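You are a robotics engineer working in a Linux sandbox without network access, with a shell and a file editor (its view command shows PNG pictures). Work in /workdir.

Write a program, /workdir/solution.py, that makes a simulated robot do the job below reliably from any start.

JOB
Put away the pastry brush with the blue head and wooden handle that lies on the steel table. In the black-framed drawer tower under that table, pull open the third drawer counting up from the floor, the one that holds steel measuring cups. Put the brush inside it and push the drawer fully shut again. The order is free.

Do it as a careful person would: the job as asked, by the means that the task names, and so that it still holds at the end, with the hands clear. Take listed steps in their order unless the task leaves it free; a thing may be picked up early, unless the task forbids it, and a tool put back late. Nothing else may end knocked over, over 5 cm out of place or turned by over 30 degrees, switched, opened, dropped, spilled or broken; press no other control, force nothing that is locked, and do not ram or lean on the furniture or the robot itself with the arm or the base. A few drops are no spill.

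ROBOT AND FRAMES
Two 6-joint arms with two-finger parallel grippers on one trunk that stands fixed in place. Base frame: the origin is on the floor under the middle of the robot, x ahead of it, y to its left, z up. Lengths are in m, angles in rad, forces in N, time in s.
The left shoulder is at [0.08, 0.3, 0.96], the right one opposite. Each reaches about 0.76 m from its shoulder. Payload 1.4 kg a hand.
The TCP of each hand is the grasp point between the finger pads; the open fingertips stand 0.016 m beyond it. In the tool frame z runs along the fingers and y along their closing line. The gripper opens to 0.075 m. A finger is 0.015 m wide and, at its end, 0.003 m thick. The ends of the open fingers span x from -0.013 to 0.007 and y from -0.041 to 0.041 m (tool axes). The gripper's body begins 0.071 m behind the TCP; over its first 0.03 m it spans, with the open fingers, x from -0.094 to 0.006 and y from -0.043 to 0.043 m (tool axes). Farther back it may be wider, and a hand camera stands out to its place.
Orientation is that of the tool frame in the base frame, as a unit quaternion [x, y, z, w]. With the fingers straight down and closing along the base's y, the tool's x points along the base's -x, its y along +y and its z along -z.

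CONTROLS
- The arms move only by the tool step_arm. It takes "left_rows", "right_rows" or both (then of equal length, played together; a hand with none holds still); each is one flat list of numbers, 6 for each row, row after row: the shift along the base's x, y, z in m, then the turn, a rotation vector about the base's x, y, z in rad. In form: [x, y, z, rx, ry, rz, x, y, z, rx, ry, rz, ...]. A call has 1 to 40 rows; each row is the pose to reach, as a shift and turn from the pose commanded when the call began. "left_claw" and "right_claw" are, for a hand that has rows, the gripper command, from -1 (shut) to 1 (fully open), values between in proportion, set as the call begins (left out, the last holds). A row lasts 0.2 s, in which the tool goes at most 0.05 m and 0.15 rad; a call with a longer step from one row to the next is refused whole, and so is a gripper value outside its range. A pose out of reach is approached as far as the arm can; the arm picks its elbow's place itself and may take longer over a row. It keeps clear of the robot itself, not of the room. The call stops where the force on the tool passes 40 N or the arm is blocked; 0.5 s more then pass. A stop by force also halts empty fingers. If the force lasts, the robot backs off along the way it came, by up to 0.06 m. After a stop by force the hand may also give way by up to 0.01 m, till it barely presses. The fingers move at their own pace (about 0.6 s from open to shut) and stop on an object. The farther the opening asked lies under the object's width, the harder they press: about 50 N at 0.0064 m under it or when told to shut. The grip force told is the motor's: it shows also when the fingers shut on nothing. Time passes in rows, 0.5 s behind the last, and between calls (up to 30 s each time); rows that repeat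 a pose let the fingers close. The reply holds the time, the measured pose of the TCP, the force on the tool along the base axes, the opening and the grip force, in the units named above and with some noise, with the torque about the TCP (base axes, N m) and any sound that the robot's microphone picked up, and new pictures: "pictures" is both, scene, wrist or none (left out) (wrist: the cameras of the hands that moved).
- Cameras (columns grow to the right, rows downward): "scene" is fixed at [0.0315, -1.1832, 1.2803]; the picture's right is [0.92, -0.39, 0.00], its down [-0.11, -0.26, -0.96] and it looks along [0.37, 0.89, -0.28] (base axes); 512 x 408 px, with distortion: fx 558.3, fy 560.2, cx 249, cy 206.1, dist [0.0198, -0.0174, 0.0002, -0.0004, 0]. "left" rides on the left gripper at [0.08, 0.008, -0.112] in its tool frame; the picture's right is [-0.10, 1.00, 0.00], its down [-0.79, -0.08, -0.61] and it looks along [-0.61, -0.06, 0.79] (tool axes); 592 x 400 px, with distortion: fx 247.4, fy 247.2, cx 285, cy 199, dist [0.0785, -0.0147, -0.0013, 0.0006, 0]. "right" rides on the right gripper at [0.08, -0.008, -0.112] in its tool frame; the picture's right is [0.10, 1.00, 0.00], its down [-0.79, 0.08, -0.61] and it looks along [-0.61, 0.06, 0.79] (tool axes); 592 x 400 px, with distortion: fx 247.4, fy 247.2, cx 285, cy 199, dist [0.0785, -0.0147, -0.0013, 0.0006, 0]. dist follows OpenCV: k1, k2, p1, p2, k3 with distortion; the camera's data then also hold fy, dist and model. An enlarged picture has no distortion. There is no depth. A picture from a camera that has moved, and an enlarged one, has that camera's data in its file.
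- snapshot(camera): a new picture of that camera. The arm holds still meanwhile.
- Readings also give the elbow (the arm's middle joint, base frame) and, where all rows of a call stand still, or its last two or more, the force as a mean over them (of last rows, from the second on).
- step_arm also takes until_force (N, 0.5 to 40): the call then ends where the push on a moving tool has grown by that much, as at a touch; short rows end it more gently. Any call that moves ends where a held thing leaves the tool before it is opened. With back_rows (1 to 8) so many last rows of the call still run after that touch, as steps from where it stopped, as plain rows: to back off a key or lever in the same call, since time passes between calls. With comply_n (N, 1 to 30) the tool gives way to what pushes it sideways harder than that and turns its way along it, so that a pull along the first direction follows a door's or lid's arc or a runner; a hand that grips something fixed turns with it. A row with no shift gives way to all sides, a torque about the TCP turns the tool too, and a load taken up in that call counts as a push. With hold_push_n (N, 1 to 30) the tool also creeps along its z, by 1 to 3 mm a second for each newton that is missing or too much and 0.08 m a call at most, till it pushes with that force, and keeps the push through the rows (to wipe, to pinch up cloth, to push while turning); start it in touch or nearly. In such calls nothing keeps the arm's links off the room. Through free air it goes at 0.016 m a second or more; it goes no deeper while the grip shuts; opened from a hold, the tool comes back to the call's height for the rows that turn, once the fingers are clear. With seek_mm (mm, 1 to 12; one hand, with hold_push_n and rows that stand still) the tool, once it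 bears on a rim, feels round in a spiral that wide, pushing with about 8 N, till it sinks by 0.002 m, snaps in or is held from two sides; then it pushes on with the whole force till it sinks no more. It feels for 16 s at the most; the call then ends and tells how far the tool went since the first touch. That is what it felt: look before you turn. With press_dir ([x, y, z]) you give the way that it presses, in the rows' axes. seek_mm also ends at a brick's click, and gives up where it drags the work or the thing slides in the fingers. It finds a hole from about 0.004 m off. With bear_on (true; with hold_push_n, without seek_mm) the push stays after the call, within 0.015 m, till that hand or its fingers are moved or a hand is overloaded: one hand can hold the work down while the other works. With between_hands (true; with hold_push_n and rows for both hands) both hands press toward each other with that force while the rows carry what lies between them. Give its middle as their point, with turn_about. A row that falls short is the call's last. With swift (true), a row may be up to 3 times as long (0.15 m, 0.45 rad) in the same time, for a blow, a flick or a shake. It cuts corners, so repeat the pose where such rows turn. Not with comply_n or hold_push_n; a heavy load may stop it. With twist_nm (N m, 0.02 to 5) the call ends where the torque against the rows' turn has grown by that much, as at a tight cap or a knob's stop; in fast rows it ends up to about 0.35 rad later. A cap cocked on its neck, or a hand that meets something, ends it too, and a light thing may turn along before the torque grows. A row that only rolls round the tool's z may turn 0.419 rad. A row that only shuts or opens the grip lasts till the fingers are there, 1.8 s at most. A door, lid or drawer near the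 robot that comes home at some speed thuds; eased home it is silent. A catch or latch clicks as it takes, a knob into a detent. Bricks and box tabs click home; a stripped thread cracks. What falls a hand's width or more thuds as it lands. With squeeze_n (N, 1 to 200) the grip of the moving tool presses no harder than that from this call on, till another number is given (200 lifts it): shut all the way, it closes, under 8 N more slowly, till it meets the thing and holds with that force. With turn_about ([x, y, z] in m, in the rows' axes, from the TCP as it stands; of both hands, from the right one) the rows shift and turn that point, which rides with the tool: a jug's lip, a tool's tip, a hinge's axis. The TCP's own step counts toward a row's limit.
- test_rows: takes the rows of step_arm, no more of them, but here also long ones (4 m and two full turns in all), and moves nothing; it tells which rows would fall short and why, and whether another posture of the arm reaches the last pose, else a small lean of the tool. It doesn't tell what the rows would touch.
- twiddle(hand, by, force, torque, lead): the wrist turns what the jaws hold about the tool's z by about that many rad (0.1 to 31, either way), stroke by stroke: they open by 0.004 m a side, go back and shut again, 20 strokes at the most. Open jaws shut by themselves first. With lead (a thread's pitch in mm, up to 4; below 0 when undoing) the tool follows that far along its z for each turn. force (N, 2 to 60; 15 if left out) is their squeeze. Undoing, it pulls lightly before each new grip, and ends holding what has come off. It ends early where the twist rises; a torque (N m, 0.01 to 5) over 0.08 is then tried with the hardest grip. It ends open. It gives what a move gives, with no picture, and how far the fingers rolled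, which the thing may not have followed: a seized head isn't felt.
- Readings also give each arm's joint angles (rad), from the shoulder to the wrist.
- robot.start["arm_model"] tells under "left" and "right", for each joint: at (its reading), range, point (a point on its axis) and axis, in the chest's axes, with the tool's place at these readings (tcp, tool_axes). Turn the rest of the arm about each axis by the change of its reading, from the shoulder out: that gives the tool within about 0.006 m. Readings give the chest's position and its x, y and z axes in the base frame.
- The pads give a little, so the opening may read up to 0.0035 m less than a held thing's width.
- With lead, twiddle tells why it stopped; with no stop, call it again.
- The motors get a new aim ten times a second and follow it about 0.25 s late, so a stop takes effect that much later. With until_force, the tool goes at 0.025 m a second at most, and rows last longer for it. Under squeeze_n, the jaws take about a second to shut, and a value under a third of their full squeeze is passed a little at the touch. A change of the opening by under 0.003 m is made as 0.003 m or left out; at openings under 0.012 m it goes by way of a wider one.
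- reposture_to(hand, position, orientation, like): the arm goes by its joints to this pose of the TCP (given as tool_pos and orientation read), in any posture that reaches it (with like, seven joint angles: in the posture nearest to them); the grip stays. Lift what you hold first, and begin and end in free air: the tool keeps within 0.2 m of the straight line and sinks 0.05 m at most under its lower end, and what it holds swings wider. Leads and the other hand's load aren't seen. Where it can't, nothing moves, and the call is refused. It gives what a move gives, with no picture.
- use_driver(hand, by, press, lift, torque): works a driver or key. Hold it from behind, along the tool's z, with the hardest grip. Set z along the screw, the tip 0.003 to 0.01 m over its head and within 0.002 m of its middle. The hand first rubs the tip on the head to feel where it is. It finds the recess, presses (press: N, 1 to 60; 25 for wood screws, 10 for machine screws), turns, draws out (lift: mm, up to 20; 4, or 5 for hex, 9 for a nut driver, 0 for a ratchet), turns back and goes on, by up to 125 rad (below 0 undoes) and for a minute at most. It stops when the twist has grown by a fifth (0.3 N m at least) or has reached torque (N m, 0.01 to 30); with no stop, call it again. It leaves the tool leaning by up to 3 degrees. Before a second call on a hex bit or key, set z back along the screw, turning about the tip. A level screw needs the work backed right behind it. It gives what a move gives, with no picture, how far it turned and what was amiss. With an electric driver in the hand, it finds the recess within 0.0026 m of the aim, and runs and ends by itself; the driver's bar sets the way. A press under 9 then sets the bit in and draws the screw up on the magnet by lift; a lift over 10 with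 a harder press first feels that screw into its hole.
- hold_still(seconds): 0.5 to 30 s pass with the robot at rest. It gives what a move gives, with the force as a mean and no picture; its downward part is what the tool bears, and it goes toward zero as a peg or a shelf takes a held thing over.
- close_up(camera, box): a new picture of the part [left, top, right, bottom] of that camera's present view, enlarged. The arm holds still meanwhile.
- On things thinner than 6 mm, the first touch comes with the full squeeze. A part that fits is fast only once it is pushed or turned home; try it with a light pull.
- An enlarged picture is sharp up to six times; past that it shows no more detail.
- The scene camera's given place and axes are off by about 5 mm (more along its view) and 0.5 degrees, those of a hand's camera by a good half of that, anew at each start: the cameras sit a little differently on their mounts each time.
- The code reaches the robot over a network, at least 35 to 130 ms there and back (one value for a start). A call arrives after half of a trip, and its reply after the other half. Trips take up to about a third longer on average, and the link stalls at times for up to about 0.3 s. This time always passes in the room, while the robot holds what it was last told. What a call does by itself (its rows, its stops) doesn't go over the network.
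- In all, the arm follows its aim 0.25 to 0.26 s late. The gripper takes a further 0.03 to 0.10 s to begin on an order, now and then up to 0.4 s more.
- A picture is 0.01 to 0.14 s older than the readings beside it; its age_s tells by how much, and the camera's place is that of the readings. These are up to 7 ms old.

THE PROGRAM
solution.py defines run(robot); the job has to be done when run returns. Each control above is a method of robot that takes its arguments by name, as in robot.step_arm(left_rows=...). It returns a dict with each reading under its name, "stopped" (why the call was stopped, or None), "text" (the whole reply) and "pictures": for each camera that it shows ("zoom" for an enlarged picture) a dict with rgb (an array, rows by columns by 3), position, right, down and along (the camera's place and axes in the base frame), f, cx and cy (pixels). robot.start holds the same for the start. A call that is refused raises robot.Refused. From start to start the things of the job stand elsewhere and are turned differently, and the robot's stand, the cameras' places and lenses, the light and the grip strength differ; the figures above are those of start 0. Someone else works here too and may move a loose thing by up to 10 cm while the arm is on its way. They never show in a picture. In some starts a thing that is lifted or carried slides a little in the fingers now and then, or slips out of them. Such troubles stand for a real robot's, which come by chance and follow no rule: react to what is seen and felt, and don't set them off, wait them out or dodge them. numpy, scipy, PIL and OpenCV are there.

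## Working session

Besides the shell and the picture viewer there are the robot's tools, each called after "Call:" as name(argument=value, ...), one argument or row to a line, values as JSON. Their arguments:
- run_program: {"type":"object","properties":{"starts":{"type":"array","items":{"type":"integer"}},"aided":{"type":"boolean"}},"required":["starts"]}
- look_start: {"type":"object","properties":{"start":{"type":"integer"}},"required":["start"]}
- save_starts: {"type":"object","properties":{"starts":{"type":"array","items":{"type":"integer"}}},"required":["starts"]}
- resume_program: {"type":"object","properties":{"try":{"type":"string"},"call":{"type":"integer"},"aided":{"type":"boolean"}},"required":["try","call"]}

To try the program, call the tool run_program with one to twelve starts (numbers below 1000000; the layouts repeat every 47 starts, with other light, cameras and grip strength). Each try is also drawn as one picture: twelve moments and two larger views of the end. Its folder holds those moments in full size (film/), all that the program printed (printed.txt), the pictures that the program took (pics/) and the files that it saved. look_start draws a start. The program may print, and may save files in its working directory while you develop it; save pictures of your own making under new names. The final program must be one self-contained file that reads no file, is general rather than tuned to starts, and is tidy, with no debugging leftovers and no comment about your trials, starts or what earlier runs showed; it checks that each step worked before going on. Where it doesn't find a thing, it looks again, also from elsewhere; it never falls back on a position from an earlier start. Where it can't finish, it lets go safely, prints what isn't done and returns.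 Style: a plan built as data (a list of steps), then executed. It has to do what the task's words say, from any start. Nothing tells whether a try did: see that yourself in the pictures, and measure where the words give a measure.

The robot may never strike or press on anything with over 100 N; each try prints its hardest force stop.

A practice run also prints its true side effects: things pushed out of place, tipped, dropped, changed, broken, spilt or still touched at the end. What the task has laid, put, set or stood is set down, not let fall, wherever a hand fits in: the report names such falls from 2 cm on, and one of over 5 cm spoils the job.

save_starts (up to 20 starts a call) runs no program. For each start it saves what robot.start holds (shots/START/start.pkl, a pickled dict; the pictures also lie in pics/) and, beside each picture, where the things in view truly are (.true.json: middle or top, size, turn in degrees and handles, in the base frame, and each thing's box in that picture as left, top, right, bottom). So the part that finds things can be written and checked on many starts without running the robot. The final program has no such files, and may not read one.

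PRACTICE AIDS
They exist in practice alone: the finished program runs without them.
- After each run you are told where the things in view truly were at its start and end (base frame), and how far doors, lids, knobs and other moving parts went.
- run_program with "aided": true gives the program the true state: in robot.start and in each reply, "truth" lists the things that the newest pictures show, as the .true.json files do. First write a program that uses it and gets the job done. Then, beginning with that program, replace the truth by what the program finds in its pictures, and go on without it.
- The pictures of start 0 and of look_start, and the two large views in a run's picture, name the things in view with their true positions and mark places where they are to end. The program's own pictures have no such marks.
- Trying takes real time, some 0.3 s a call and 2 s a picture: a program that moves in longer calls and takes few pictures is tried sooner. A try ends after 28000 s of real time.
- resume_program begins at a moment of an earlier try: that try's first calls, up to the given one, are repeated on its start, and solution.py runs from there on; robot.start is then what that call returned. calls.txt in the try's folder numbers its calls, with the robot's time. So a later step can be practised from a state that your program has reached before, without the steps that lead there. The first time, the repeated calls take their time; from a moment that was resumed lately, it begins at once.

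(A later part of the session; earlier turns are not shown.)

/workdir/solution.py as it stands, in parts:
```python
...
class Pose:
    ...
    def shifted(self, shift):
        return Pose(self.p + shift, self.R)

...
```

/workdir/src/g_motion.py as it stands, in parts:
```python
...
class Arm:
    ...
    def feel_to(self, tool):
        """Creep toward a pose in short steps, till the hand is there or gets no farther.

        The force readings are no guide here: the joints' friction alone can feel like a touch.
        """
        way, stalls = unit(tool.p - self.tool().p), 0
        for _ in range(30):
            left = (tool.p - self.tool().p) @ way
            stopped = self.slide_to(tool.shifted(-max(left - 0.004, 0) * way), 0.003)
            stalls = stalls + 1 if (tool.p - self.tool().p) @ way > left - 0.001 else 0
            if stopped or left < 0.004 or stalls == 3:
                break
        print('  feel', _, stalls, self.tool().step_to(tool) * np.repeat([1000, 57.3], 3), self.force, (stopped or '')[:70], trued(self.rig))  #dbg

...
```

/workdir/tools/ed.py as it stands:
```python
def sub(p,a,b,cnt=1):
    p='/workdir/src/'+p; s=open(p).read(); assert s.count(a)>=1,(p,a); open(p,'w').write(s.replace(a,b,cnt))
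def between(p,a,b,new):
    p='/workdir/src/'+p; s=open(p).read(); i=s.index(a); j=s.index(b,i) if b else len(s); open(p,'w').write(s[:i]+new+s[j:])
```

Call:
run_program(
  starts=[79,55,53,94,57,60],
  aided=true,
)

```text
start 79: the program ran to its end; ended at 261 s after 109 calls; force stops 0; side effects: none; picture: runs/021_start79/film.png
truly, at the start (base frame, m): third tower drawer middle [0.85, 0.086, 0.541], slid to 0.0 (shut 0.0, open 0.27); pastry brush middle [0.597, -0.053, 0.906], turned 120.0 degrees; small tray middle [0.68, 0.354, 0.912], turned -93.0 degrees; mug middle [0.74, 0.295, 0.948], turned -90.0 degrees; glass jar middle [0.7, -0.38, 0.58], turned -90.0 degrees
truly, at the end (base frame, m): third tower drawer middle [0.85, 0.086, 0.541], slid to -0.0 (shut 0.0, open 0.27); pastry brush middle [0.814, 0.069, 0.524], turned 180.0 degrees; small tray middle [0.68, 0.354, 0.912], turned -93.0 degrees; mug middle [0.74, 0.295, 0.948], turned -90.0 degrees; glass jar middle [0.7, -0.38, 0.58], turned -90.0 degrees
truly, parts that move: third tower drawer slides from 0 (shut) to 270 (open) mm: 0 at the start, 0 to 265.6 on the way, -0 at the end; top tower drawer slides from 0 (shut) to 270 (open) mm: 0 at the start, 0 to 0 on the way, 0 at the end; fourth tower drawer slides from 0 (shut) to 270 (open) mm: 0 at the start, 0 to 0 on the way, 0 at the end; second tower drawer slides from 0 (shut) to 270 (open) mm: 0 at the start, 0 to 0 on the way, 0 at the end
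2625 [ 0.7062 -2.5571 -4.9197  0.2139 -0.6275 -0.1085]
cups [ 0.102   0.055   0.038   0.1237 -0.076   0.038 ]
{'left': [11, 12, 12, 11, 10, 11, 11, 9, 7, 5, 6, 5, 5, 8, 10, 9], 'right': [9, 10, 8, 9, 10, 11, 9, 6, 7, 6, 6, 5, 7, 7, 9, 6]}
== pick up the brush 32
brush [-0.0766 -0.1388  0.9032] 118.83120628027508 ('true', array([-0.0804, -0.138 ,  0.906 ]), 119, 0)
 rake? left merit 0.12 top 1 station 0.03 pull 0.034 gap 0.020 across 0.00 swerve/pitch/roll [-30.  20. -45.]
 rake? right merit 0.83 top 0 station -0.078 pull 0.045 gap 0.020 across 0.99 swerve/pitch/roll [20. 38. 30.]
 shift merit 1.2
 pinch left station 0.053 pitch/skew/tilt [41.  0.  0.]
  close 70 0.97 0.38630234682957093 [-0.3462  1.2464  0.116   0.0799  0.0376 -0.0489]
  touch [0.599  0.5232 1.85   0.3349 0.2985 0.1124] [-2.1738  1.8316  0.6   ] elbow 0.8705073961228257
  closed 0.035 0.036
  shift to [-0.0771 -0.095   0.9043] 150.0 0.0414115380859095
brush [-0.0799 -0.0919  0.9054] 149.60515109341927 ('true', array([-0.0798, -0.0951,  0.906 ]), 149, 0)
 pinch left station 0.078 pitch/skew/tilt [55.  0.  0.]
  close 72 1.0 0.4210352346163429 [-1.5717  0.4657 -0.5353  0.2108  0.279  -0.0439]
  touch [ 0.7546 -0.8739  5.7755 -0.0284 -0.0972 -0.0888] [-1.0883  0.8158  2.2   ] elbow 1.0075338642134346
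  closed 0.0359 0.036
== lay the brush in the drawer 68
  grip 52 0.96 True [ 0.4123  3.0917  0.4717  0.269  -0.0416  3.3917] 0.0357 ('true', array([-0.0957, -0.0878,  0.956 ]), 145, 1)
place 0.0091 [ 0.1379 -0.0166  0.5325] [178.8356  -8.7339  -2.2623] [-0.1325 -0.0181  1.    ]
  sight left 2 64 0.75 0.2625 [ 0.6906 -1.2935 -3.5388 -0.2299 -0.291  -0.0425]
  grip 54 0.98 False [ 7.1246  0.1812  2.7003 -0.1208 -0.249   0.106 ] 0.0357 ('true', array([-0.1443, -0.0182,  0.653 ]), 177, 9)
  down [-0.8048  0.8078  0.0171  0.0616 -0.1715 -0.1163] [-3.0864  0.9455  2.7   ] 0.0355
    ('true', array([-0.1253, -0.0145,  0.539 ]), 179, 9)
== see that the brush lies inside 83
  sight left 16 46 0.78 0.2611 [ 3.4019 -1.9054 -4.7328  0.4185 -0.4474  0.4028]
  inside 0.518 [ 0.1415 -0.0163  0.5145] -179.81178614930076 ('true', array([-0.1257, -0.0158,  0.524 ]), 179, 0)
== push the drawer shut 86
stroke left [0.    0.115 0.59 ] 1 0.0 [20. 50.] 0.033
  feel 15 3 [33.3334  0.7591  5.5651  0.1664 -0.4999  0.0443] [-10.5859   0.9687   4.9   ]  [-0.0]
  sight left 1 77 0.93 0.0013 [-3.3701 -5.147   2.9835  0.6826 -0.4929  1.2915]
== take the hands away 109
The brush is in the third drawer, and the drawer is shut.

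start 55: the program ran to its end; ended at 252 s after 99 calls; force stops 0; side effects: none; picture: runs/021_start55/film.png
truly, at the start (base frame, m): third tower drawer middle [0.85, 0.036, 0.541], slid to 0.0 (shut 0.0, open 0.27); pastry brush middle [0.677, -0.162, 0.906], turned -169.0 degrees; small tray middle [0.68, 0.315, 0.912], turned -93.0 degrees; mug middle [0.74, 0.256, 0.948], turned -90.0 degrees
truly, at the end (base frame, m): third tower drawer middle [0.85, 0.036, 0.541], slid to -0.0 (shut 0.0, open 0.27); pastry brush middle [0.811, 0.019, 0.524], turned -179.0 degrees; small tray middle [0.68, 0.315, 0.912], turned -93.0 degrees; mug middle [0.74, 0.256, 0.948], turned -90.0 degrees
truly, parts that move: third tower drawer slides from 0 (shut) to 270 (open) mm: 0 at the start, 0 to 261.1 on the way, -0 at the end; top tower drawer slides from 0 (shut) to 270 (open) mm: 0 at the start, 0 to 0 on the way, 0 at the end; fourth tower drawer slides from 0 (shut) to 270 (open) mm: 0 at the start, 0 to 0 on the way, 0 at the end; second tower drawer slides from 0 (shut) to 270 (open) mm: 0 at the start, 0 to 0 on the way, 0 at the end
137 0.9 0.0 [ 0.3962  9.5728  3.9576 -0.2554  0.0224  0.1957]
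  feel 6 0 [ 2.412  -1.5491  0.5804 -0.8984 -0.2538 -0.4543] [-9.7154  4.3659  7.2   ]  [-0.0]
 gripped 0.0096 [-2.4981 -0.4933  1.3095  2.3127  3.1113 -4.9867] [-5.4028  0.781   4.    ]
 pulled 0.26381109138236053 0.0096 [ 3.9042 -1.1863 -2.3   ]
== find room beside the measuring cups 28
  sight left 1 54 0.92 0.2613 [-1.2871 -3.2109 -4.3232 -0.1229 -0.741   0.6952]
cups [ 0.129 -0.077  0.038  0.105  0.055  0.038]
{'left': [7, 11, 14, 12, 11, 12, 12, 10, 8, 8, 9, 5, 7, 9, 10, 11], 'right': [10, 12, 13, 13, 11, 12, 12, 11, 6, 9, 7, 8, 7, 9, 11, 9]}
== pick up the brush 31
brush [ 0.0111 -0.195   0.8973] -170.58888278192617 ('true', array([ 0.0056, -0.1914,  0.906 ]), -169, 0)
 pinch right station 0.078 pitch/skew/tilt [55.  0.  0.]
  close 0 0.0 0.0 [ 0.  0.  0. -0.  0. -0.]
brush [-0.0086 -0.2764  0.899 ] -169.27259250646642 ('true', array([-0.011 , -0.2715,  0.906 ]), -169, 0)
 pinch right station 0.078 pitch/skew/tilt [55.  0.  0.]
  close 72 1.0 0.3839808504164038 [-2.6117  1.7966  1.434   0.2174  0.6229  0.1317]
  touch [-0.6909  0.5395  2.0655  0.0063  0.3311  0.0921] [-4.6015  0.2766  0.3   ] elbow 1.321585187307289
  closed 0.0352 0.036
== lay the brush in the drawer 56
  grip 54 0.98 True [ 2.695  -6.0714  1.1001 -0.5959 -0.2069 -1.8569] 0.0352 ('true', array([-0.012 , -0.2705,  0.96  ]), -167, 1)
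place 0.0123 [ 0.1422 -0.0136  0.5307] [-176.9029   -7.6296   -1.5338] [-0.0623 -0.0036  1.    ]
  sight right 2 55 0.67 0.2613 [ 0.5315 -2.4312 -3.618  -0.3683 -0.4894  0.9846]
  grip 54 0.98 False [ 4.5206  0.3216  1.4574  0.2121 -0.0051  1.1866] 0.0348 ('true', array([-0.1284, -0.0141,  0.655 ]), -177, 8)
  down [-1.0212  0.6221  0.7802 -0.2324  0.0512  0.2545] [-3.8759 -2.4387  3.5   ] 0.0348
    ('true', array([-0.1194, -0.0111,  0.538 ]), -178, 9)
== see that the brush lies inside 70
  sight left 16 44 0.7 0.2527 [ 7.3711 -0.2538 -1.909  -0.0186 -0.1925  0.0044]
  sight left 1 91 0.97 0.2603 [-0.1245 -2.3387 -4.5459  0.2574 -0.4946  0.2682]
  inside 0.518 [ 0.1412 -0.0181  0.5144] -178.6366781467155 ('true', array([-0.1203, -0.0112,  0.524 ]), -178, 0)
== push the drawer shut 76
stroke left [0.    0.115 0.59 ] 0 0.0 [25. 60.] 0.032
  feel 15 3 [43.6243 -2.5728  7.5166 -0.4928 -0.5127  0.1982] [-3.9056  0.5624  3.    ]  [0.0]
  sight left 1 155 0.84 0.0019 [ 1.9208 -4.477  -1.0997  0.0451  0.5155  0.3809]
== take the hands away 99
The brush is in the third drawer, and the drawer is shut.

start 53: the program ran to its end; ended at 235 s after 89 calls; force stops 0; side effects: none; picture: runs/021_start53/film.png
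truly, at the start (base frame, m): third tower drawer middle [0.8, 0.036, 0.541], slid to 0.0 (shut 0.0, open 0.27); pastry brush middle [0.575, -0.174, 0.906], turned -101.0 degrees; small tray middle [0.63, 0.331, 0.912], turned -93.0 degrees; mug middle [0.69, 0.272, 0.948], turned -90.0 degrees; glass jar middle [0.65, -0.43, 0.58], turned -90.0 degrees
truly, at the end (base frame, m): third tower drawer middle [0.8, 0.036, 0.541], slid to -0.0 (shut 0.0, open 0.27); pastry brush middle [0.76, 0.026, 0.524], turned -178.0 degrees; small tray middle [0.63, 0.331, 0.912], turned -93.0 degrees; mug middle [0.69, 0.272, 0.948], turned -90.0 degrees; glass jar middle [0.65, -0.43, 0.58], turned -90.0 degrees
truly, parts that move: third tower drawer slides from 0 (shut) to 270 (open) mm: 0 at the start, 0 to 265.4 on the way, -0 at the end; top tower drawer slides from 0 (shut) to 270 (open) mm: 0 at the start, 0 to 0 on the way, 0 at the end; fourth tower drawer slides from 0 (shut) to 270 (open) mm: 0 at the start, 0 to 0 on the way, 0 at the end; second tower drawer slides from 0 (shut) to 270 (open) mm: 0 at the start, 0 to 0 on the way, 0 at the end
 -7.2933  2.4664 -0.0083 -0.2165  0.3866]
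  feel 8 3 [6.0675 2.0466 2.6402 1.3758 0.0109 1.0226] [-9.4126 -1.4188  8.7   ]  [-0.0]
 gripped 0.0096 [-2.0362 -0.2925 -1.0582  9.5595 16.0684 21.0692] [-7.2187 -2.1377  6.4   ]
 pulled 0.2712671387939138 0.0096 [ 3.8223  2.5671 -5.6   ]
== find room beside the measuring cups 30
  sight left 1 82 0.91 0.2649 [ 1.4877 -0.6416 -2.601  -0.0318 -0.5751  0.3067]
cups [ 0.107  0.054  0.038  0.127 -0.077  0.038]
{'left': [11, 12, 13, 14, 11, 13, 13, 11, 8, 9, 8, 8, 7, 8, 11, 13], 'right': [10, 13, 13, 13, 11, 13, 12, 9, 5, 9, 8, 7, 8, 9, 9, 12]}
== pick up the brush 34
brush [-0.0409 -0.2143  0.8972] -100.07745228174812 ('true', array([-0.0505, -0.2136,  0.906 ]), -101, 0)
 pinch right station 0.078 pitch/skew/tilt [55.  0.  0.]
  close 63 0.88 0.16867838616673111 [-0.9231 -1.0833  1.9228  0.1191 -0.207   0.1855]
  touch [ 2.2025  0.0527 -0.1484 -0.0641 -0.0348 -0.1413] [-4.7022 -0.2632  1.2   ] elbow 0.8315813932168827
  closed 0.0352 0.036
== lay the brush in the drawer 48
  grip 48 0.87 False [-0.252   4.1886  0.2606  0.2943 -0.3374  1.8768] 0.0352 ('true', array([-0.0795, -0.2123,  0.96  ]), -103, 1)
place 0.0126 [ 0.1399 -0.0117  0.5309] [-174.0453   -7.7983   -1.367 ] [-0.0002 -0.      1.    ]
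  sight right 2 64 0.74 0.2649 [ 0.1902 -2.1642 -3.2106  0.5847 -0.6914  0.6935]
  grip 54 0.98 True [ 2.1116  4.7595  1.3102  0.1183 -0.3847  1.9651] 0.0349 ('true', array([-0.1314, -0.0163,  0.654 ]), -176, 8)
place 0.0131 [ 0.1421 -0.0114  0.5302] [-177.7291   -7.3747   -1.0632] [-0.0183 -0.0023  1.    ]
  sight right 2 63 0.74 0.2649 [ 1.5491 -3.7697 -2.9568  0.481  -0.4911  0.2307]
  grip 52 0.95 False [ 2.3523  0.4499  0.7783  0.1237 -0.1998 -0.001 ] 0.0349 ('true', array([-0.131 , -0.0207,  0.654 ]), -178, 8)
  down [ 0.5734  0.8019  2.2626 -0.1184  0.1278  0.2362] [-2.8109 -2.4877  2.4   ] 0.0349
    ('true', array([-0.128 , -0.0137,  0.537 ]), -178, 8)
== see that the brush lies inside 63
  sight left 1 66 0.97 0.2635 [ 2.9117  1.7922 -2.3698 -0.0453 -0.7328 -0.0789]
  inside 0.518 [ 0.1393 -0.0114  0.5149] -177.7164937019999 ('true', array([-0.1278, -0.013 ,  0.524 ]), -178, 0)
== push the drawer shut 67
stroke left [0.    0.115 0.59 ] 0 0.0 [20. 75.] 0.035
  feel 14 3 [39.3237 -3.5439  4.3932 -0.4178 -0.525  -0.1789] [-7.5958  1.1284  4.9   ]  [-0.0]
  sight left 1 144 0.83 0.0012 [ 1.0133  0.6038 -0.4728  0.0719  0.1138  0.0824]
== take the hands away 89
The brush is in the third drawer, and the drawer is shut.

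start 94: the program ran to its end; ended at 219 s after 80 calls; force stops 0; side effects: none; picture: runs/021_start94/film.png
truly, at the start (base frame, m): third tower drawer middle [0.8, 0.086, 0.541], slid to 0.0 (shut 0.0, open 0.27); pastry brush middle [0.577, -0.137, 0.906], turned 14.0 degrees; small tray middle [0.681, 0.435, 0.912], turned -93.0 degrees; mug middle [0.741, 0.376, 0.948], turned -90.0 degrees; glass jar middle [0.65, -0.38, 0.58], turned -90.0 degrees
truly, at the end (base frame, m): third tower drawer middle [0.8, 0.086, 0.541], slid to -0.0 (shut 0.0, open 0.27); small tray middle [0.681, 0.435, 0.912], turned -93.0 degrees; mug middle [0.741, 0.376, 0.948], turned -90.0 degrees; glass jar middle [0.65, -0.38, 0.58], turned -90.0 degrees
truly, parts that move: third tower drawer slides from 0 (shut) to 270 (open) mm: 0 at the start, 0 to 270 on the way, -0 at the end; top tower drawer slides from 0 (shut) to 270 (open) mm: 0 at the start, 0 to 0 on the way, 0 at the end; fourth tower drawer slides from 0 (shut) to 270 (open) mm: 0 at the start, 0 to 0 on the way, 0 at the end; second tower drawer slides from 0 (shut) to 270 (open) mm: 0 at the start, 0 to 0 on the way, 0 at the end
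-0.7661]
  sight right 1 197 0.86 0.0 [  7.2692  -4.3844 -10.5281  -1.0274   0.5277  -0.3753]
  sight right 1 144 0.86 -0.0 [ 2.0294  1.6531 -1.9947 -0.1577  0.0195 -0.6665]
== pull the third drawer open 12
stroke left [-0.024  0.04   0.59 ] 0 0.0 [25. 70.] 0.035
  sight left 1 120 0.81 0.0001 [ 1.3786  7.1858  1.6161 -0.0942 -0.2119  0.0848]
  feel 8 3 [ 5.4017 -1.6889  0.4651 -0.7918  0.1411 -0.9004] [-8.5958  0.8438  4.9   ]  [-0.0]
 gripped 0.0096 [ -0.9141  -0.3786  -1.6276   6.6661  19.8152 -11.2386] [-6.5953  0.9336  4.1   ]
 pulled 0.2737034027653808 0.0092 [  5.1918  -1.6265 -11.    ]
== find room beside the measuring cups 30
  sight left 1 55 1.0 0.2574 [ 6.3912 -0.6723 -2.0309  0.1223 -0.3575  0.5212]
cups [ 0.1223 -0.077   0.038   0.1007  0.0553  0.038 ]
{'left': [11, 11, 12, 11, 12, 10, 12, 10, 8, 8, 5, 7, 6, 6, 8, 9], 'right': [8, 12, 12, 13, 10, 12, 11, 10, 4, 8, 6, 6, 6, 7, 9, 8]}
== pick up the brush 33
brush [-0.051  -0.2354  0.9001] 13.76470415323219 ('true', array([-0.0483, -0.2215,  0.906 ]), 14, 0)
 pinch right station -0.075 pitch/skew/tilt [60.  0.  0.]
  close 72 1.0 0.3977922292654652 [ 1.2428  1.2196 -0.9348  0.0131 -0.0991 -0.0309]
  touch [ 0.2873  1.0605  2.9713 -0.0344  0.1462  0.3211] [0.0041 0.7    1.8   ] elbow 1.6818455550059985
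  closed 0.0165 0.017036363636363634
== lay the brush in the drawer 46
  grip 19 1.0 False [-1.5966 -2.5874  1.2698  0.109  -0.09    0.1383] 0.0165 ('true', array([-0.0523, -0.2205,  0.958 ]), 13, 1)
place 0.0133 [ 0.1409 -0.0146  0.5251] [ 0.3081  4.6435 -1.1409] [-0.167   0.0069  1.    ]
  sight right 1 64 0.81 0.2574 [13.6532 -7.8354 -3.6881 -0.3232  0.2032  0.4637]
  grip 19 1.0 False [ 0.3288 -2.7914  0.2031 -0.1221 -0.7809 -0.0221] 0.0165 ('true', array([-0.1296, -0.0197,  0.647 ]), 0, 6)
  down [-3.294  -0.5261  0.2395 -0.4529  0.5456  0.3051] [-4.8158 -4.2823  4.2   ] 0.0165
    ('true', array([-0.1186, -0.0097,  0.532 ]), 0, 5)
== see that the brush lies inside 58
  sight left 1 51 0.89 0.2556 [ 7.8144  2.0038 -0.7925 -0.0746 -0.0931  0.1701]
  inside 0.518 [ 0.1659 -0.0111  0.4999] -0.4624134849571382 ('true', array([-0.1187, -0.0097,  0.524 ]), 0, 0)
== push the drawer shut 62
stroke left [0.    0.115 0.59 ] 0 0.0 [20. 70.] 0.035
  feel 10 3 [43.3259 -3.301   6.2492 -0.3021 -0.3853 -0.0776] [-2.7085 -1.7871 -2.5   ]  [-0.0]
  sight left 1 147 0.83 0.0019 [-1.2981 -2.1466 -1.1577 -0.0386  0.1359  0.158 ]
== take the hands away 80
The brush is in the third drawer, and the drawer is shut.

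start 57: the program ran to its end; ended at 293 s after 115 calls; force stops 0; side effects: none; picture: runs/021_start57/film.png
truly, at the start (base frame, m): third tower drawer middle [0.85, 0.036, 0.541], slid to 0.0 (shut 0.0, open 0.27); pastry brush middle [0.668, -0.154, 0.906], turned 29.0 degrees; small tray middle [0.759, 0.385, 0.912], turned -93.0 degrees; mug middle [0.819, 0.326, 0.948], turned -90.0 degrees
truly, at the end (base frame, m): third tower drawer middle [0.85, 0.036, 0.541], slid to -0.0 (shut 0.0, open 0.27); small tray middle [0.759, 0.385, 0.912], turned -93.0 degrees; mug middle [0.819, 0.326, 0.948], turned -90.0 degrees
truly, parts that move: third tower drawer slides from 0 (shut) to 270 (open) mm: 0 at the start, 0 to 266 on the way, -0 at the end; top tower drawer slides from 0 (shut) to 270 (open) mm: 0 at the start, 0 to 0 on the way, 0 at the end; fourth tower drawer slides from 0 (shut) to 270 (open) mm: 0 at the start, 0 to 0 on the way, 0 at the end; second tower drawer slides from 0 (shut) to 270 (open) mm: 0 at the start, 0 to 0 on the way, 0 at the end
': [11, 11, 12, 12, 11, 12, 12, 10, 7, 9, 6, 5, 6, 8, 10, 9], 'right': [9, 11, 13, 11, 10, 11, 10, 9, 5, 6, 6, 6, 5, 9, 8, 9]}
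== pick up the brush 33
brush [-0.0051 -0.1946  0.9033] 29.145660595104104 ('true', array([ 0.0002, -0.187 ,  0.906 ]), 29, 0)
 pinch right station -0.075 pitch/skew/tilt [55.  0.  0.]
  close 72 1.0 0.3544715616724713 [-0.081   0.4012 -1.2036 -0.0293  0.0357 -0.0442]
  touch [ 0.3727  1.3058  2.8937  0.0727 -0.0458  0.1917] [0.7992 0.1063 1.1   ] elbow 1.1334269048355412
  closed 0.0165 0.017036363636363634
The brush slipped out of the fingers; looking for it again.
brush [-0.0226 -0.2009  0.9003] 28.5265622964941 ('true', array([-0.0198, -0.1941,  0.906 ]), 29, 0)
 pinch right station -0.075 pitch/skew/tilt [55.  0.  0.]
  close 72 1.0 0.3469159908985299 [ 0.403   0.648  -0.7504  0.0558 -0.0925  0.0166]
  touch [ 0.1556  0.9492  4.7165  0.1677 -0.2688 -0.1536] [-0.4039  0.4968  2.    ] elbow 1.2874712024132193
  closed 0.0165 0.017036363636363634
== lay the brush in the drawer 63
  grip 16 1.0 False [ 0.1609  0.1896  0.246   0.0047 -0.3257 -0.0169] 0.0165 ('true', array([-0.0238, -0.1941,  0.959 ]), 29, 1)
place 0.0127 [ 0.1425 -0.0158  0.5291] [-0.4983  7.2198 -0.213 ] [-0.1816  0.0023  1.    ]
  sight right 1 73 0.86 0.2566 [10.0273  2.2777 -4.4753 -0.5828 -0.2635  0.2526]
  grip 16 1.0 False [ 0.8464  0.4888  0.3225  0.1563 -0.8367 -0.0679] 0.0165 ('true', array([-0.1303, -0.0163,  0.648 ]), 1, 8)
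  down [-1.8504 -0.3199 -0.8739  0.0564  0.4247  0.1856] [-4.1724 -2.3497  3.6   ] 0.0165
    ('true', array([-0.1123, -0.0171,  0.537 ]), 0, 7)
== see that the brush lies inside 77
  sight left 1 51 0.88 0.2582 [ 3.5934  0.0766 -3.1576  0.1956 -0.4798  0.2651]
  inside 0.518 [ 0.1681 -0.0219  0.4999] -1.10175333641766 ('true', array([-0.1128, -0.0173,  0.524 ]), 0, 0)
== push the drawer shut 81
stroke left [0.    0.115 0.565] 0 -9.0 [35. 55.] 0.036
  feel 8 3 [57.8177 -4.1396 13.7884 -0.2684 -0.776  -0.2943] [-2.2009  0.0768  1.6   ]  [0.0178]
  sight left 1 169 0.84 0.0201 [-1.3331 -2.3501 -0.8842 -0.2927  0.0379  0.3969]
Could not push the drawer shut: the drawer still stands out by 0.020 m.
== push the drawer shut 97
stroke left [0.    0.115 0.59 ] 1 0.0 [20. 20.] 0.035
  feel 10 3 [38.8245 -1.3667  4.9618  0.3237 -0.196   0.1723] [-13.9171   1.6627   7.7   ]  [-0.0]
  sight left 1 71 0.86 0.0012 [-2.6118 -5.8538 -1.8526  0.424  -0.3888  0.7457]
== take the hands away 115
The brush is in the third drawer, and the drawer is shut.

start 60: the program ran to its end; ended at 244 s after 93 calls; force stops 0; side effects: none; picture: runs/021_start60/film.png
truly, at the start (base frame, m): third tower drawer middle [0.85, 0.086, 0.541], slid to 0.0 (shut 0.0, open 0.27); pastry brush middle [0.682, -0.192, 0.906], turned -25.0 degrees; glass jar middle [0.7, -0.38, 0.58], turned -90.0 degrees
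truly, at the end (base frame, m): third tower drawer middle [0.85, 0.086, 0.541], slid to -0.0 (shut 0.0, open 0.27); glass jar middle [0.7, -0.38, 0.58], turned -90.0 degrees
truly, parts that move: third tower drawer slides from 0 (shut) to 270 (open) mm: 0 at the start, 0 to 267.2 on the way, -0 at the end; top tower drawer slides from 0 (shut) to 270 (open) mm: 0 at the start, 0 to 0 on the way, 0 at the end; fourth tower drawer slides from 0 (shut) to 270 (open) mm: 0 at the start, 0 to 0 on the way, 0 at the end; second tower drawer slides from 0 (shut) to 270 (open) mm: 0 at the start, 0 to 0 on the way, 0 at the end
   0.4497 -0.0954 -1.0842]
  sight right 1 191 0.83 0.0 [-0.649  -2.6344 -1.7412 -0.5363  0.1124 -0.577 ]
  sight right 1 153 0.9 0.0 [-1.3595 -1.5205 -0.26   -0.1886 -0.075   0.0052]
== pull the third drawer open 12
stroke left [-0.024  0.04   0.59 ] 0 0.0 [30. 60.] 0.035
  sight left 1 138 0.9 0.0001 [-1.2744  1.6618  1.9354 -0.6165  0.0547  0.3273]
  feel 8 3 [ 4.6883  0.7576 -3.4769 -1.049   0.8027 -1.5358] [-10.9076  -0.6882   5.5   ]  [-0.0]
 gripped 0.0097 [ -0.2758   1.7643  -2.1436   4.6949  16.9143 -15.4599] [-8.8995  0.0913  4.6   ]
 pulled 0.2720730135240917 0.0097 [ 3.2834 -1.6338 -6.3   ]
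== find room beside the measuring cups 30
  sight left 1 52 0.87 0.258 [ 9.7564  0.1612 -2.0727  0.2388 -0.3692 -0.1404]
cups [ 0.1034  0.0549  0.038   0.1227 -0.076   0.038 ]
{'left': [10, 10, 12, 12, 10, 10, 10, 8, 6, 6, 6, 5, 6, 7, 8, 8], 'right': [10, 11, 12, 8, 9, 10, 10, 8, 5, 5, 6, 5, 5, 9, 9, 8]}
== pick up the brush 33
brush [ 0.004  -0.2777  0.9015] -25.330759250440785 ('true', array([ 0.0051, -0.2784,  0.906 ]), -26, 0)
 pinch right station -0.075 pitch/skew/tilt [50.  0.  0.]
  close 72 1.0 0.30701548118063693 [ 2.9098 -3.8315 -0.7211 -0.0949 -0.1848 -0.1281]
  touch [ 0.5907  0.3257 -0.2129  0.0448 -0.0162  0.0686] [0.7218 1.6908 3.6   ] elbow 0.9846689482089261
  closed 0.0163 0.017036363636363634
== lay the brush in the drawer 48
  grip 18 1.0 False [ 1.2157  0.0035 -0.252   0.2355 -0.5096  0.049 ] 0.0163 ('true', array([-0.013 , -0.2842,  0.956 ]), -26, 1)
place 0.0118 [0.1454 0.0035 0.5298] [9.042  7.6155 7.8382] [-0.1235 -0.0436  1.    ]
  sight right 1 75 0.86 0.258 [ 8.7652 -3.8814 -1.6776 -0.5302 -0.2275 -0.0619]
  grip 17 1.0 False [ 0.5556 -0.7401 -0.0201 -0.0075 -0.4666  0.1065] 0.0163 ('true', array([-0.1287, -0.007 ,  0.653 ]), 9, 12)
  down [-1.2371 -1.5764 -2.9984 -0.2058  0.2618  0.0458] [-5.0395 -3.4429  5.2   ] 0.0163
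    ('true', array([-0.1185,  0.0069,  0.541 ]), 9, 12)
== see that the brush lies inside 62
  sight left 1 51 0.89 0.2564 [11.7747  1.5301 -0.5307  0.1562 -0.0385  0.2716]
  inside 0.518 [0.1565 0.0074 0.5059] 10.18750845557694 ('true', array([-0.1191,  0.0067,  0.524 ]), 9, 0)
== push the drawer shut 66
stroke left [0.    0.115 0.59 ] 1 0.0 [20. 60.] 0.035
  feel 19 3 [42.2495 -0.5454  7.8762 -0.0863 -0.8191  0.1334] [-4.9875  0.9667  3.    ]  [-0.0]
  sight left 1 80 0.95 0.0014 [-4.3419 -5.1753 -6.545   0.2445 -0.3479  0.9082]
== take the hands away 93
The brush is in the third drawer, and the drawer is shut.
```

```bash
cd /workdir/tools; cat > e1.py <<'EOF'
from ed import *
sub('g_motion.py', "tool.shifted(-max(left - 0.004, 0) * way)", "tool.shifted(-max(left - 0.004 * (1 + stalls), 0) * way)")
sub('g_motion.py', "Creep toward a pose in short steps, till the hand is there or gets no farther.", "Creep toward a pose in short steps, longer where it sticks, till the hand is there or gets no farther.")
EOF
python e1.py
cat > build.sh <<'EOF'
#!/bin/bash
# usage: build.sh [experiment file]; "final" leaves the recorder and the debug lines out
cd /workdir
if [ "$1" = final ]; then cat src/*.py | grep -v '#dbg' > solution.py; else cat src/*.py $1 tools/rec.py | sed '/#dbg/s/print(/dprint(/g' > solution.py; fi
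python -m py_compile solution.py && wc -l solution.py
EOF
cat >> rec.py <<'EOF'
_print = print
def dprint(*a):
    with open('dbg.txt', 'a') as f: _print(*a, file=f)
def print(*a):
    dprint(*a); _print(*a)
EOF
./build.sh; cp -r ../src ../old/src_021
```

```text
1682 solution.py
```

View /workdir/runs/021_start57/film.png

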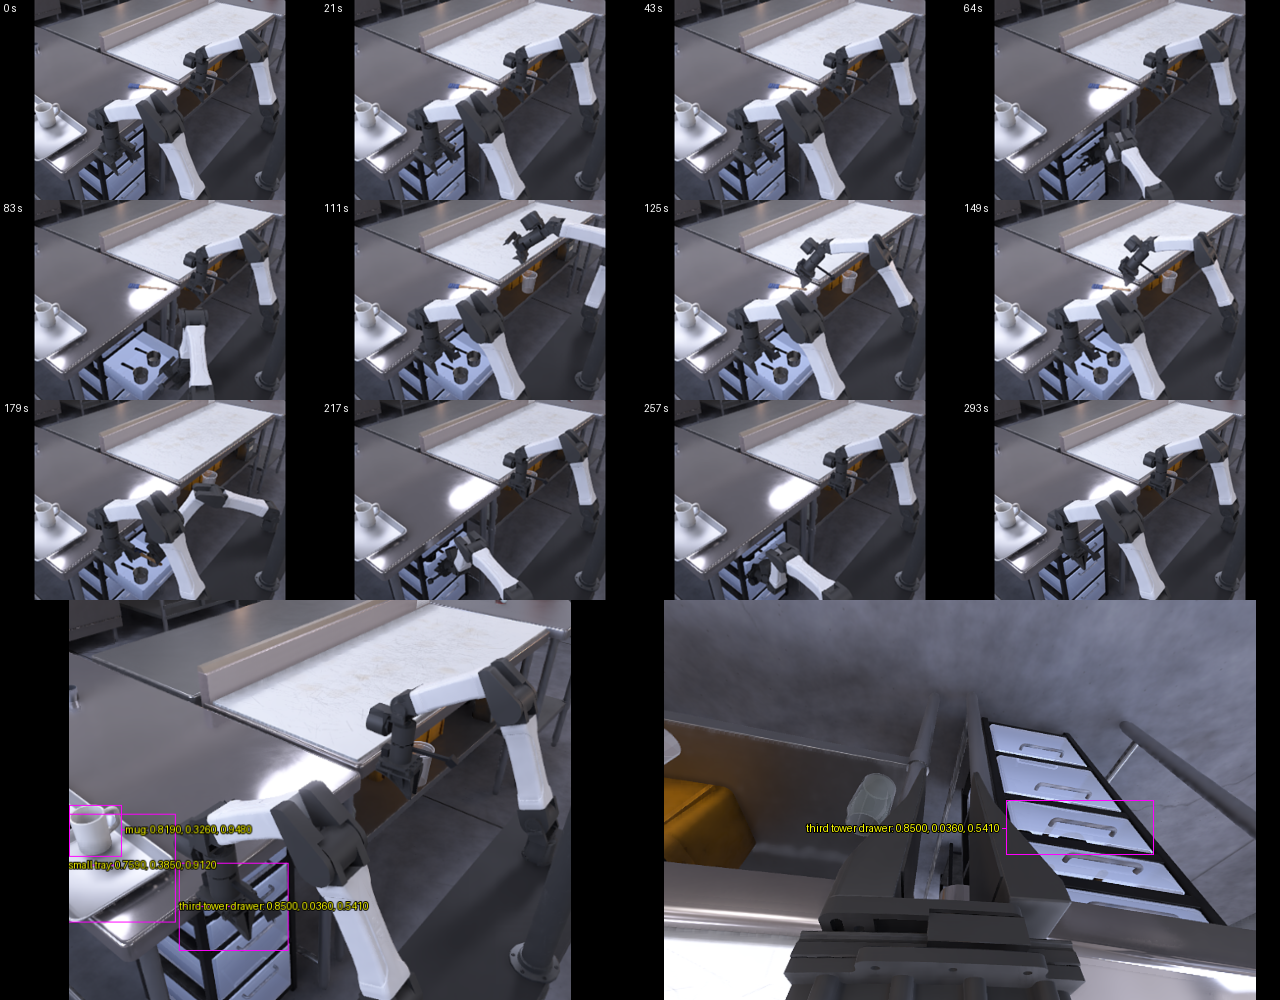

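Call:
run_program(
  starts=[103,61,62,63,64,65,70,71,76,83,97,99],
  aided=true,
)

```text
start 103: the program ran to its end; ended at 236 s after 89 calls; force stops 0; side effects: none; picture: runs/022_start103/film.png
truly, at the start (base frame, m): third tower drawer middle [0.85, 0.036, 0.541], slid to 0.0 (shut 0.0, open 0.27); pastry brush middle [0.65, -0.108, 0.906], turned -125.0 degrees; small tray middle [0.734, 0.385, 0.912], turned -93.0 degrees; mug middle [0.794, 0.326, 0.948], turned -90.0 degrees
truly, at the end (base frame, m): third tower drawer middle [0.85, 0.036, 0.541], slid to -0.0 (shut 0.0, open 0.27); small tray middle [0.734, 0.385, 0.912], turned -93.0 degrees; mug middle [0.794, 0.326, 0.948], turned -90.0 degrees
truly, parts that move: third tower drawer slides from 0 (shut) to 270 (open) mm: 0 at the start, 0 to 266.1 on the way, -0 at the end; top tower drawer slides from 0 (shut) to 270 (open) mm: 0 at the start, 0 to 0 on the way, 0 at the end; fourth tower drawer slides from 0 (shut) to 270 (open) mm: 0 at the start, 0 to 0 on the way, 0 at the end; second tower drawer slides from 0 (shut) to 270 (open) mm: 0 at the start, 0 to 0 on the way, 0 at the end
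The brush is in the third drawer, and the drawer is shut.

start 61: the program ran to its end; ended at 244 s after 95 calls; force stops 0; side effects: none; picture: runs/022_start61/film.png
truly, at the start (base frame, m): third tower drawer middle [0.8, 0.086, 0.541], slid to 0.0 (shut 0.0, open 0.27); pastry brush middle [0.611, -0.162, 0.906], turned 41.0 degrees; small tray middle [0.737, 0.435, 0.912], turned -93.0 degrees; mug middle [0.797, 0.376, 0.948], turned -90.0 degrees; glass jar middle [0.65, -0.38, 0.58], turned -90.0 degrees
truly, at the end (base frame, m): third tower drawer middle [0.8, 0.086, 0.541], slid to -0.0 (shut 0.0, open 0.27); small tray middle [0.737, 0.435, 0.912], turned -93.0 degrees; mug middle [0.797, 0.376, 0.948], turned -90.0 degrees; glass jar middle [0.65, -0.38, 0.58], turned -90.0 degrees
truly, parts that move: third tower drawer slides from 0 (shut) to 270 (open) mm: 0 at the start, 0 to 265.5 on the way, -0 at the end; fourth tower drawer slides from 0 (shut) to 270 (open) mm: 0 at the start, 0 to 0 on the way, 0 at the end; top tower drawer slides from 0 (shut) to 270 (open) mm: 0 at the start, 0 to 0 on the way, 0 at the end; second tower drawer slides from 0 (shut) to 270 (open) mm: 0 at the start, 0 to 0 on the way, 0 at the end
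The brush is in the third drawer, and the drawer is shut.

start 62: the program ran to its end; ended at 237 s after 94 calls; force stops 0; side effects: none; picture: runs/022_start62/film.png
truly, at the start (base frame, m): third tower drawer middle [0.85, 0.036, 0.541], slid to 0.0 (shut 0.0, open 0.27); pastry brush middle [0.604, -0.163, 0.906], turned 75.0 degrees; small tray middle [0.774, 0.385, 0.912], turned -93.0 degrees; mug middle [0.834, 0.326, 0.948], turned -90.0 degrees
truly, at the end (base frame, m): third tower drawer middle [0.85, 0.036, 0.541], slid to -0.0 (shut 0.0, open 0.27); small tray middle [0.774, 0.385, 0.912], turned -93.0 degrees; mug middle [0.834, 0.326, 0.948], turned -90.0 degrees
truly, parts that move: third tower drawer slides from 0 (shut) to 270 (open) mm: 0 at the start, 0 to 265.5 on the way, -0 at the end; top tower drawer slides from 0 (shut) to 270 (open) mm: 0 at the start, 0 to 0 on the way, 0 at the end; fourth tower drawer slides from 0 (shut) to 270 (open) mm: 0 at the start, 0 to 0 on the way, 0 at the end; second tower drawer slides from 0 (shut) to 270 (open) mm: 0 at the start, 0 to 0 on the way, 0 at the end
The brush is in the third drawer, and the drawer is shut.

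start 63: the program ran to its end; ended at 245 s after 92 calls; force stops 0; side effects: none; picture: runs/022_start63/film.png
truly, at the start (base frame, m): third tower drawer middle [0.85, 0.036, 0.541], slid to 0.0 (shut 0.0, open 0.27); pastry brush middle [0.673, -0.189, 0.906], turned 164.0 degrees; small tray middle [0.68, 0.293, 0.912], turned -93.0 degrees; mug middle [0.74, 0.234, 0.948], turned -90.0 degrees
truly, at the end (base frame, m): third tower drawer middle [0.85, 0.036, 0.541], slid to -0.0 (shut 0.0, open 0.27); pastry brush middle [0.821, 0.026, 0.524], turned -174.0 degrees; small tray middle [0.68, 0.293, 0.912], turned -93.0 degrees; mug middle [0.74, 0.234, 0.948], turned -90.0 degrees
truly, parts that move: third tower drawer slides from 0 (shut) to 270 (open) mm: 0 at the start, 0 to 266.2 on the way, -0 at the end; top tower drawer slides from 0 (shut) to 270 (open) mm: 0 at the start, 0 to 0 on the way, 0 at the end; fourth tower drawer slides from 0 (shut) to 270 (open) mm: 0 at the start, 0 to 0 on the way, 0 at the end; second tower drawer slides from 0 (shut) to 270 (open) mm: 0 at the start, 0 to 0 on the way, 0 at the end
The brush is in the third drawer, and the drawer is shut.

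start 64: the program ran to its end; ended at 247 s after 98 calls; force stops 0; side effects: none; picture: runs/022_start64/film.png
truly, at the start (base frame, m): third tower drawer middle [0.85, 0.036, 0.541], slid to 0.0 (shut 0.0, open 0.27); pastry brush middle [0.609, -0.191, 0.906], turned -9.0 degrees; small tray middle [0.68, 0.331, 0.912], turned -93.0 degrees; mug middle [0.74, 0.272, 0.948], turned -90.0 degrees
truly, at the end (base frame, m): third tower drawer middle [0.85, 0.036, 0.541], slid to -0.0 (shut 0.0, open 0.27); small tray middle [0.68, 0.331, 0.912], turned -93.0 degrees; mug middle [0.74, 0.272, 0.948], turned -90.0 degrees
truly, parts that move: third tower drawer slides from 0 (shut) to 270 (open) mm: 0 at the start, 0 to 266.1 on the way, -0 at the end; top tower drawer slides from 0 (shut) to 270 (open) mm: 0 at the start, 0 to 0 on the way, 0 at the end; fourth tower drawer slides from 0 (shut) to 270 (open) mm: 0 at the start, 0 to 0 on the way, 0 at the end; second tower drawer slides from 0 (shut) to 270 (open) mm: 0 at the start, 0 to 0 on the way, 0 at the end
The brush is in the third drawer, and the drawer is shut.

start 65: the program ran to its end; ended at 227 s after 83 calls; force stops 0; side effects: none; picture: runs/022_start65/film.png
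truly, at the start (base frame, m): third tower drawer middle [0.8, 0.086, 0.541], slid to 0.0 (shut 0.0, open 0.27); pastry brush middle [0.567, -0.106, 0.906], turned -174.0 degrees; small tray middle [0.63, 0.354, 0.912], turned -93.0 degrees; mug middle [0.69, 0.295, 0.948], turned -90.0 degrees; glass jar middle [0.65, -0.38, 0.58], turned -90.0 degrees
truly, at the end (base frame, m): third tower drawer middle [0.8, 0.086, 0.541], slid to -0.0 (shut 0.0, open 0.27); pastry brush middle [0.761, 0.075, 0.524], turned -176.0 degrees; small tray middle [0.63, 0.354, 0.912], turned -93.0 degrees; mug middle [0.69, 0.295, 0.948], turned -90.0 degrees; glass jar middle [0.65, -0.38, 0.58], turned -90.0 degrees
truly, parts that move: third tower drawer slides from 0 (shut) to 270 (open) mm: 0 at the start, 0 to 270 on the way, -0 at the end; fourth tower drawer slides from 0 (shut) to 270 (open) mm: 0 at the start, 0 to 0 on the way, 0 at the end; top tower drawer slides from 0 (shut) to 270 (open) mm: 0 at the start, 0 to 0 on the way, 0 at the end; second tower drawer slides from 0 (shut) to 270 (open) mm: 0 at the start, 0 to 0 on the way, 0 at the end
The brush is in the third drawer, and the drawer is shut.

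start 70: the program ran to its end; ended at 236 s after 85 calls; force stops 0; side effects: none; picture: runs/022_start70/film.png
truly, at the start (base frame, m): third tower drawer middle [0.8, 0.086, 0.541], slid to 0.0 (shut 0.0, open 0.27); pastry brush middle [0.619, -0.036, 0.906], turned 40.0 degrees; small tray middle [0.693, 0.435, 0.912], turned -93.0 degrees; mug middle [0.753, 0.376, 0.948], turned -90.0 degrees; glass jar middle [0.65, -0.38, 0.58], turned -90.0 degrees
truly, at the end (base frame, m): third tower drawer middle [0.8, 0.086, 0.541], slid to -0.0 (shut 0.0, open 0.27); small tray middle [0.693, 0.435, 0.912], turned -93.0 degrees; mug middle [0.753, 0.376, 0.948], turned -90.0 degrees; glass jar middle [0.65, -0.38, 0.58], turned -90.0 degrees
truly, parts that move: third tower drawer slides from 0 (shut) to 270 (open) mm: 0 at the start, 0 to 270 on the way, -0 at the end; top tower drawer slides from 0 (shut) to 270 (open) mm: 0 at the start, 0 to 0 on the way, 0 at the end; fourth tower drawer slides from 0 (shut) to 270 (open) mm: 0 at the start, 0 to 0 on the way, 0 at the end; second tower drawer slides from 0 (shut) to 270 (open) mm: 0 at the start, 0 to 0 on the way, 0 at the end
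The brush is in the third drawer, and the drawer is shut.

start 71: the program ran to its end; ended at 247 s after 97 calls; force stops 0; side effects: none; picture: runs/022_start71/film.png
truly, at the start (base frame, m): third tower drawer middle [0.8, 0.036, 0.541], slid to 0.0 (shut 0.0, open 0.27); pastry brush middle [0.571, -0.082, 0.906], turned 32.0 degrees; small tray middle [0.758, 0.385, 0.912], turned -93.0 degrees; glass jar middle [0.65, -0.43, 0.58], turned -90.0 degrees; mug middle [0.818, 0.326, 0.948], turned -90.0 degrees
truly, at the end (base frame, m): third tower drawer middle [0.8, 0.036, 0.541], slid to -0.0 (shut 0.0, open 0.27); small tray middle [0.758, 0.385, 0.912], turned -93.0 degrees; glass jar middle [0.65, -0.43, 0.58], turned -90.0 degrees; mug middle [0.818, 0.326, 0.948], turned -90.0 degrees
truly, parts that move: third tower drawer slides from 0 (shut) to 270 (open) mm: 0 at the start, 0 to 269.3 on the way, -0 at the end; fourth tower drawer slides from 0 (shut) to 270 (open) mm: 0 at the start, 0 to 0 on the way, 0 at the end; top tower drawer slides from 0 (shut) to 270 (open) mm: 0 at the start, 0 to 0 on the way, 0 at the end; second tower drawer slides from 0 (shut) to 270 (open) mm: 0 at the start, 0 to 0 on the way, 0 at the end
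The brush is in the third drawer, and the drawer is shut.

start 76: the program ran to its end; ended at 231 s after 85 calls; force stops 0; side effects: none; picture: runs/022_start76/film.png
truly, at the start (base frame, m): third tower drawer middle [0.8, -0.014, 0.541], slid to 0.0 (shut 0.0, open 0.27); pastry brush middle [0.719, -0.127, 0.906], turned -168.0 degrees; small tray middle [0.752, 0.335, 0.912], turned -93.0 degrees; mug middle [0.812, 0.276, 0.948], turned -90.0 degrees; glass jar middle [0.65, -0.48, 0.58], turned -90.0 degrees
truly, at the end (base frame, m): third tower drawer middle [0.8, -0.014, 0.541], slid to -0.0 (shut 0.0, open 0.27); pastry brush middle [0.754, -0.038, 0.524], turned 180.0 degrees; small tray middle [0.752, 0.335, 0.912], turned -93.0 degrees; mug middle [0.812, 0.276, 0.948], turned -90.0 degrees; glass jar middle [0.65, -0.48, 0.58], turned -90.0 degrees
truly, parts that move: third tower drawer slides from 0 (shut) to 270 (open) mm: 0 at the start, 0 to 266.5 on the way, -0 at the end; fourth tower drawer slides from 0 (shut) to 270 (open) mm: 0 at the start, 0 to 0 on the way, 0 at the end; top tower drawer slides from 0 (shut) to 270 (open) mm: 0 at the start, 0 to 0 on the way, 0 at the end; second tower drawer slides from 0 (shut) to 270 (open) mm: 0 at the start, 0 to 0 on the way, 0 at the end
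The brush is in the third drawer, and the drawer is shut.

start 83: the program ran to its end; ended at 352 s after 127 calls; force stops 0; side effects: chest brush was dropped, not set down; pastry brush was let fall 13 cm into its place; picture: runs/022_start83/film.png
truly, at the start (base frame, m): third tower drawer middle [0.8, -0.014, 0.541], slid to 0.0 (shut 0.0, open 0.27); pastry brush middle [0.627, -0.034, 0.906], turned 64.0 degrees; small tray middle [0.766, 0.335, 0.912], turned -93.0 degrees; mug middle [0.826, 0.276, 0.948], turned -90.0 degrees; glass jar middle [0.65, -0.48, 0.58], turned -90.0 degrees
truly, at the end (base frame, m): third tower drawer middle [0.8, -0.014, 0.541], slid to -0.0 (shut 0.0, open 0.27); pastry brush middle [0.738, -0.025, 0.524], turned 4.0 degrees; small tray middle [0.766, 0.335, 0.912], turned -93.0 degrees; mug middle [0.826, 0.276, 0.948], turned -90.0 degrees; glass jar middle [0.65, -0.48, 0.58], turned -90.0 degrees
truly, parts that move: third tower drawer slides from 0 (shut) to 270 (open) mm: 0 at the start, 0 to 263.5 on the way, -0 at the end; top tower drawer slides from 0 (shut) to 270 (open) mm: 0 at the start, 0 to 0 on the way, 0 at the end; fourth tower drawer slides from 0 (shut) to 270 (open) mm: 0 at the start, 0 to 0 on the way, 0 at the end; second tower drawer slides from 0 (shut) to 270 (open) mm: 0 at the start, 0 to 0 on the way, 0 at the end
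Could not lay the brush in the drawer: there is no room for the hand as it holds the brush.
Could not see that the brush lies inside: the brush is not to be seen in the drawer.
Could not find room beside the measuring cups: stopped in row 6 (right hand): the arm was blocked; the commanded pose is now the measured one.
Could not pull the third drawer open: stopped in row 4 (right hand): the arm was blocked; the commanded pose is now the measured one.
Could not find the drawer tower: the right hand does not make out the tower from near by.
Could not find the drawer tower: the right hand does not make out the tower from near by.
Could not find the drawer tower: the right hand does not make out the tower from near by.
Could not find the drawer tower: the right hand does not make out the tower from near by.
Could not put the brush back on the table: the brush is not to be seen on the table.
Not done: the brush is not in the drawer.

start 97: the program ran to its end; ended at 286 s after 118 calls; force stops 0; side effects: none; picture: runs/022_start97/film.png
truly, at the start (base frame, m): third tower drawer middle [0.8, -0.114, 0.541], slid to 0.0 (shut 0.0, open 0.27); pastry brush middle [0.761, -0.156, 0.906], turned 149.0 degrees; small tray middle [0.829, 0.235, 0.912], turned -93.0 degrees
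truly, at the end (base frame, m): third tower drawer middle [0.8, -0.114, 0.541], slid to -0.0 (shut 0.0, open 0.27); pastry brush middle [0.761, -0.127, 0.524], turned -176.0 degrees; inside of the third tower drawer top [0.804, -0.114, 0.518], turned -90.0 degrees; small tray middle [0.829, 0.235, 0.912], turned -93.0 degrees
truly, parts that move: third tower drawer slides from 0 (shut) to 270 (open) mm: 0 at the start, 0 to 263.5 on the way, -0 at the end; top tower drawer slides from 0 (shut) to 270 (open) mm: 0 at the start, 0 to 0 on the way, 0 at the end; fourth tower drawer slides from 0 (shut) to 270 (open) mm: 0 at the start, 0 to 0 on the way, 0 at the end; second tower drawer slides from 0 (shut) to 270 (open) mm: 0 at the start, 0 to 0 on the way, 0 at the end
The brush is in the third drawer, and the drawer is shut.

start 99: the program ran to its end; ended at 254 s after 88 calls; force stops 0; side effects: none; picture: runs/022_start99/film.png
truly, at the start (base frame, m): third tower drawer middle [0.8, 0.036, 0.541], slid to 0.0 (shut 0.0, open 0.27); pastry brush middle [0.693, -0.152, 0.906], turned -180.0 degrees; small tray middle [0.72, 0.385, 0.912], turned -93.0 degrees; mug middle [0.78, 0.326, 0.948], turned -90.0 degrees; glass jar middle [0.65, -0.43, 0.58], turned -90.0 degrees
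truly, at the end (base frame, m): third tower drawer middle [0.8, 0.036, 0.541], slid to -0.0 (shut 0.0, open 0.27); pastry brush middle [0.766, 0.031, 0.524], turned -172.0 degrees; small tray middle [0.72, 0.385, 0.912], turned -93.0 degrees; mug middle [0.78, 0.326, 0.948], turned -90.0 degrees; glass jar middle [0.65, -0.43, 0.58], turned -90.0 degrees
truly, parts that move: third tower drawer slides from 0 (shut) to 270 (open) mm: 0 at the start, 0 to 264 on the way, -0 at the end; top tower drawer slides from 0 (shut) to 270 (open) mm: 0 at the start, 0 to 0 on the way, 0 at the end; fourth tower drawer slides from 0 (shut) to 270 (open) mm: 0 at the start, 0 to 0 on the way, 0 at the end; second tower drawer slides from 0 (shut) to 270 (open) mm: 0 at the start, 0 to 0 on the way, 0 at the end
The brush is in the third drawer, and the drawer is shut.
```

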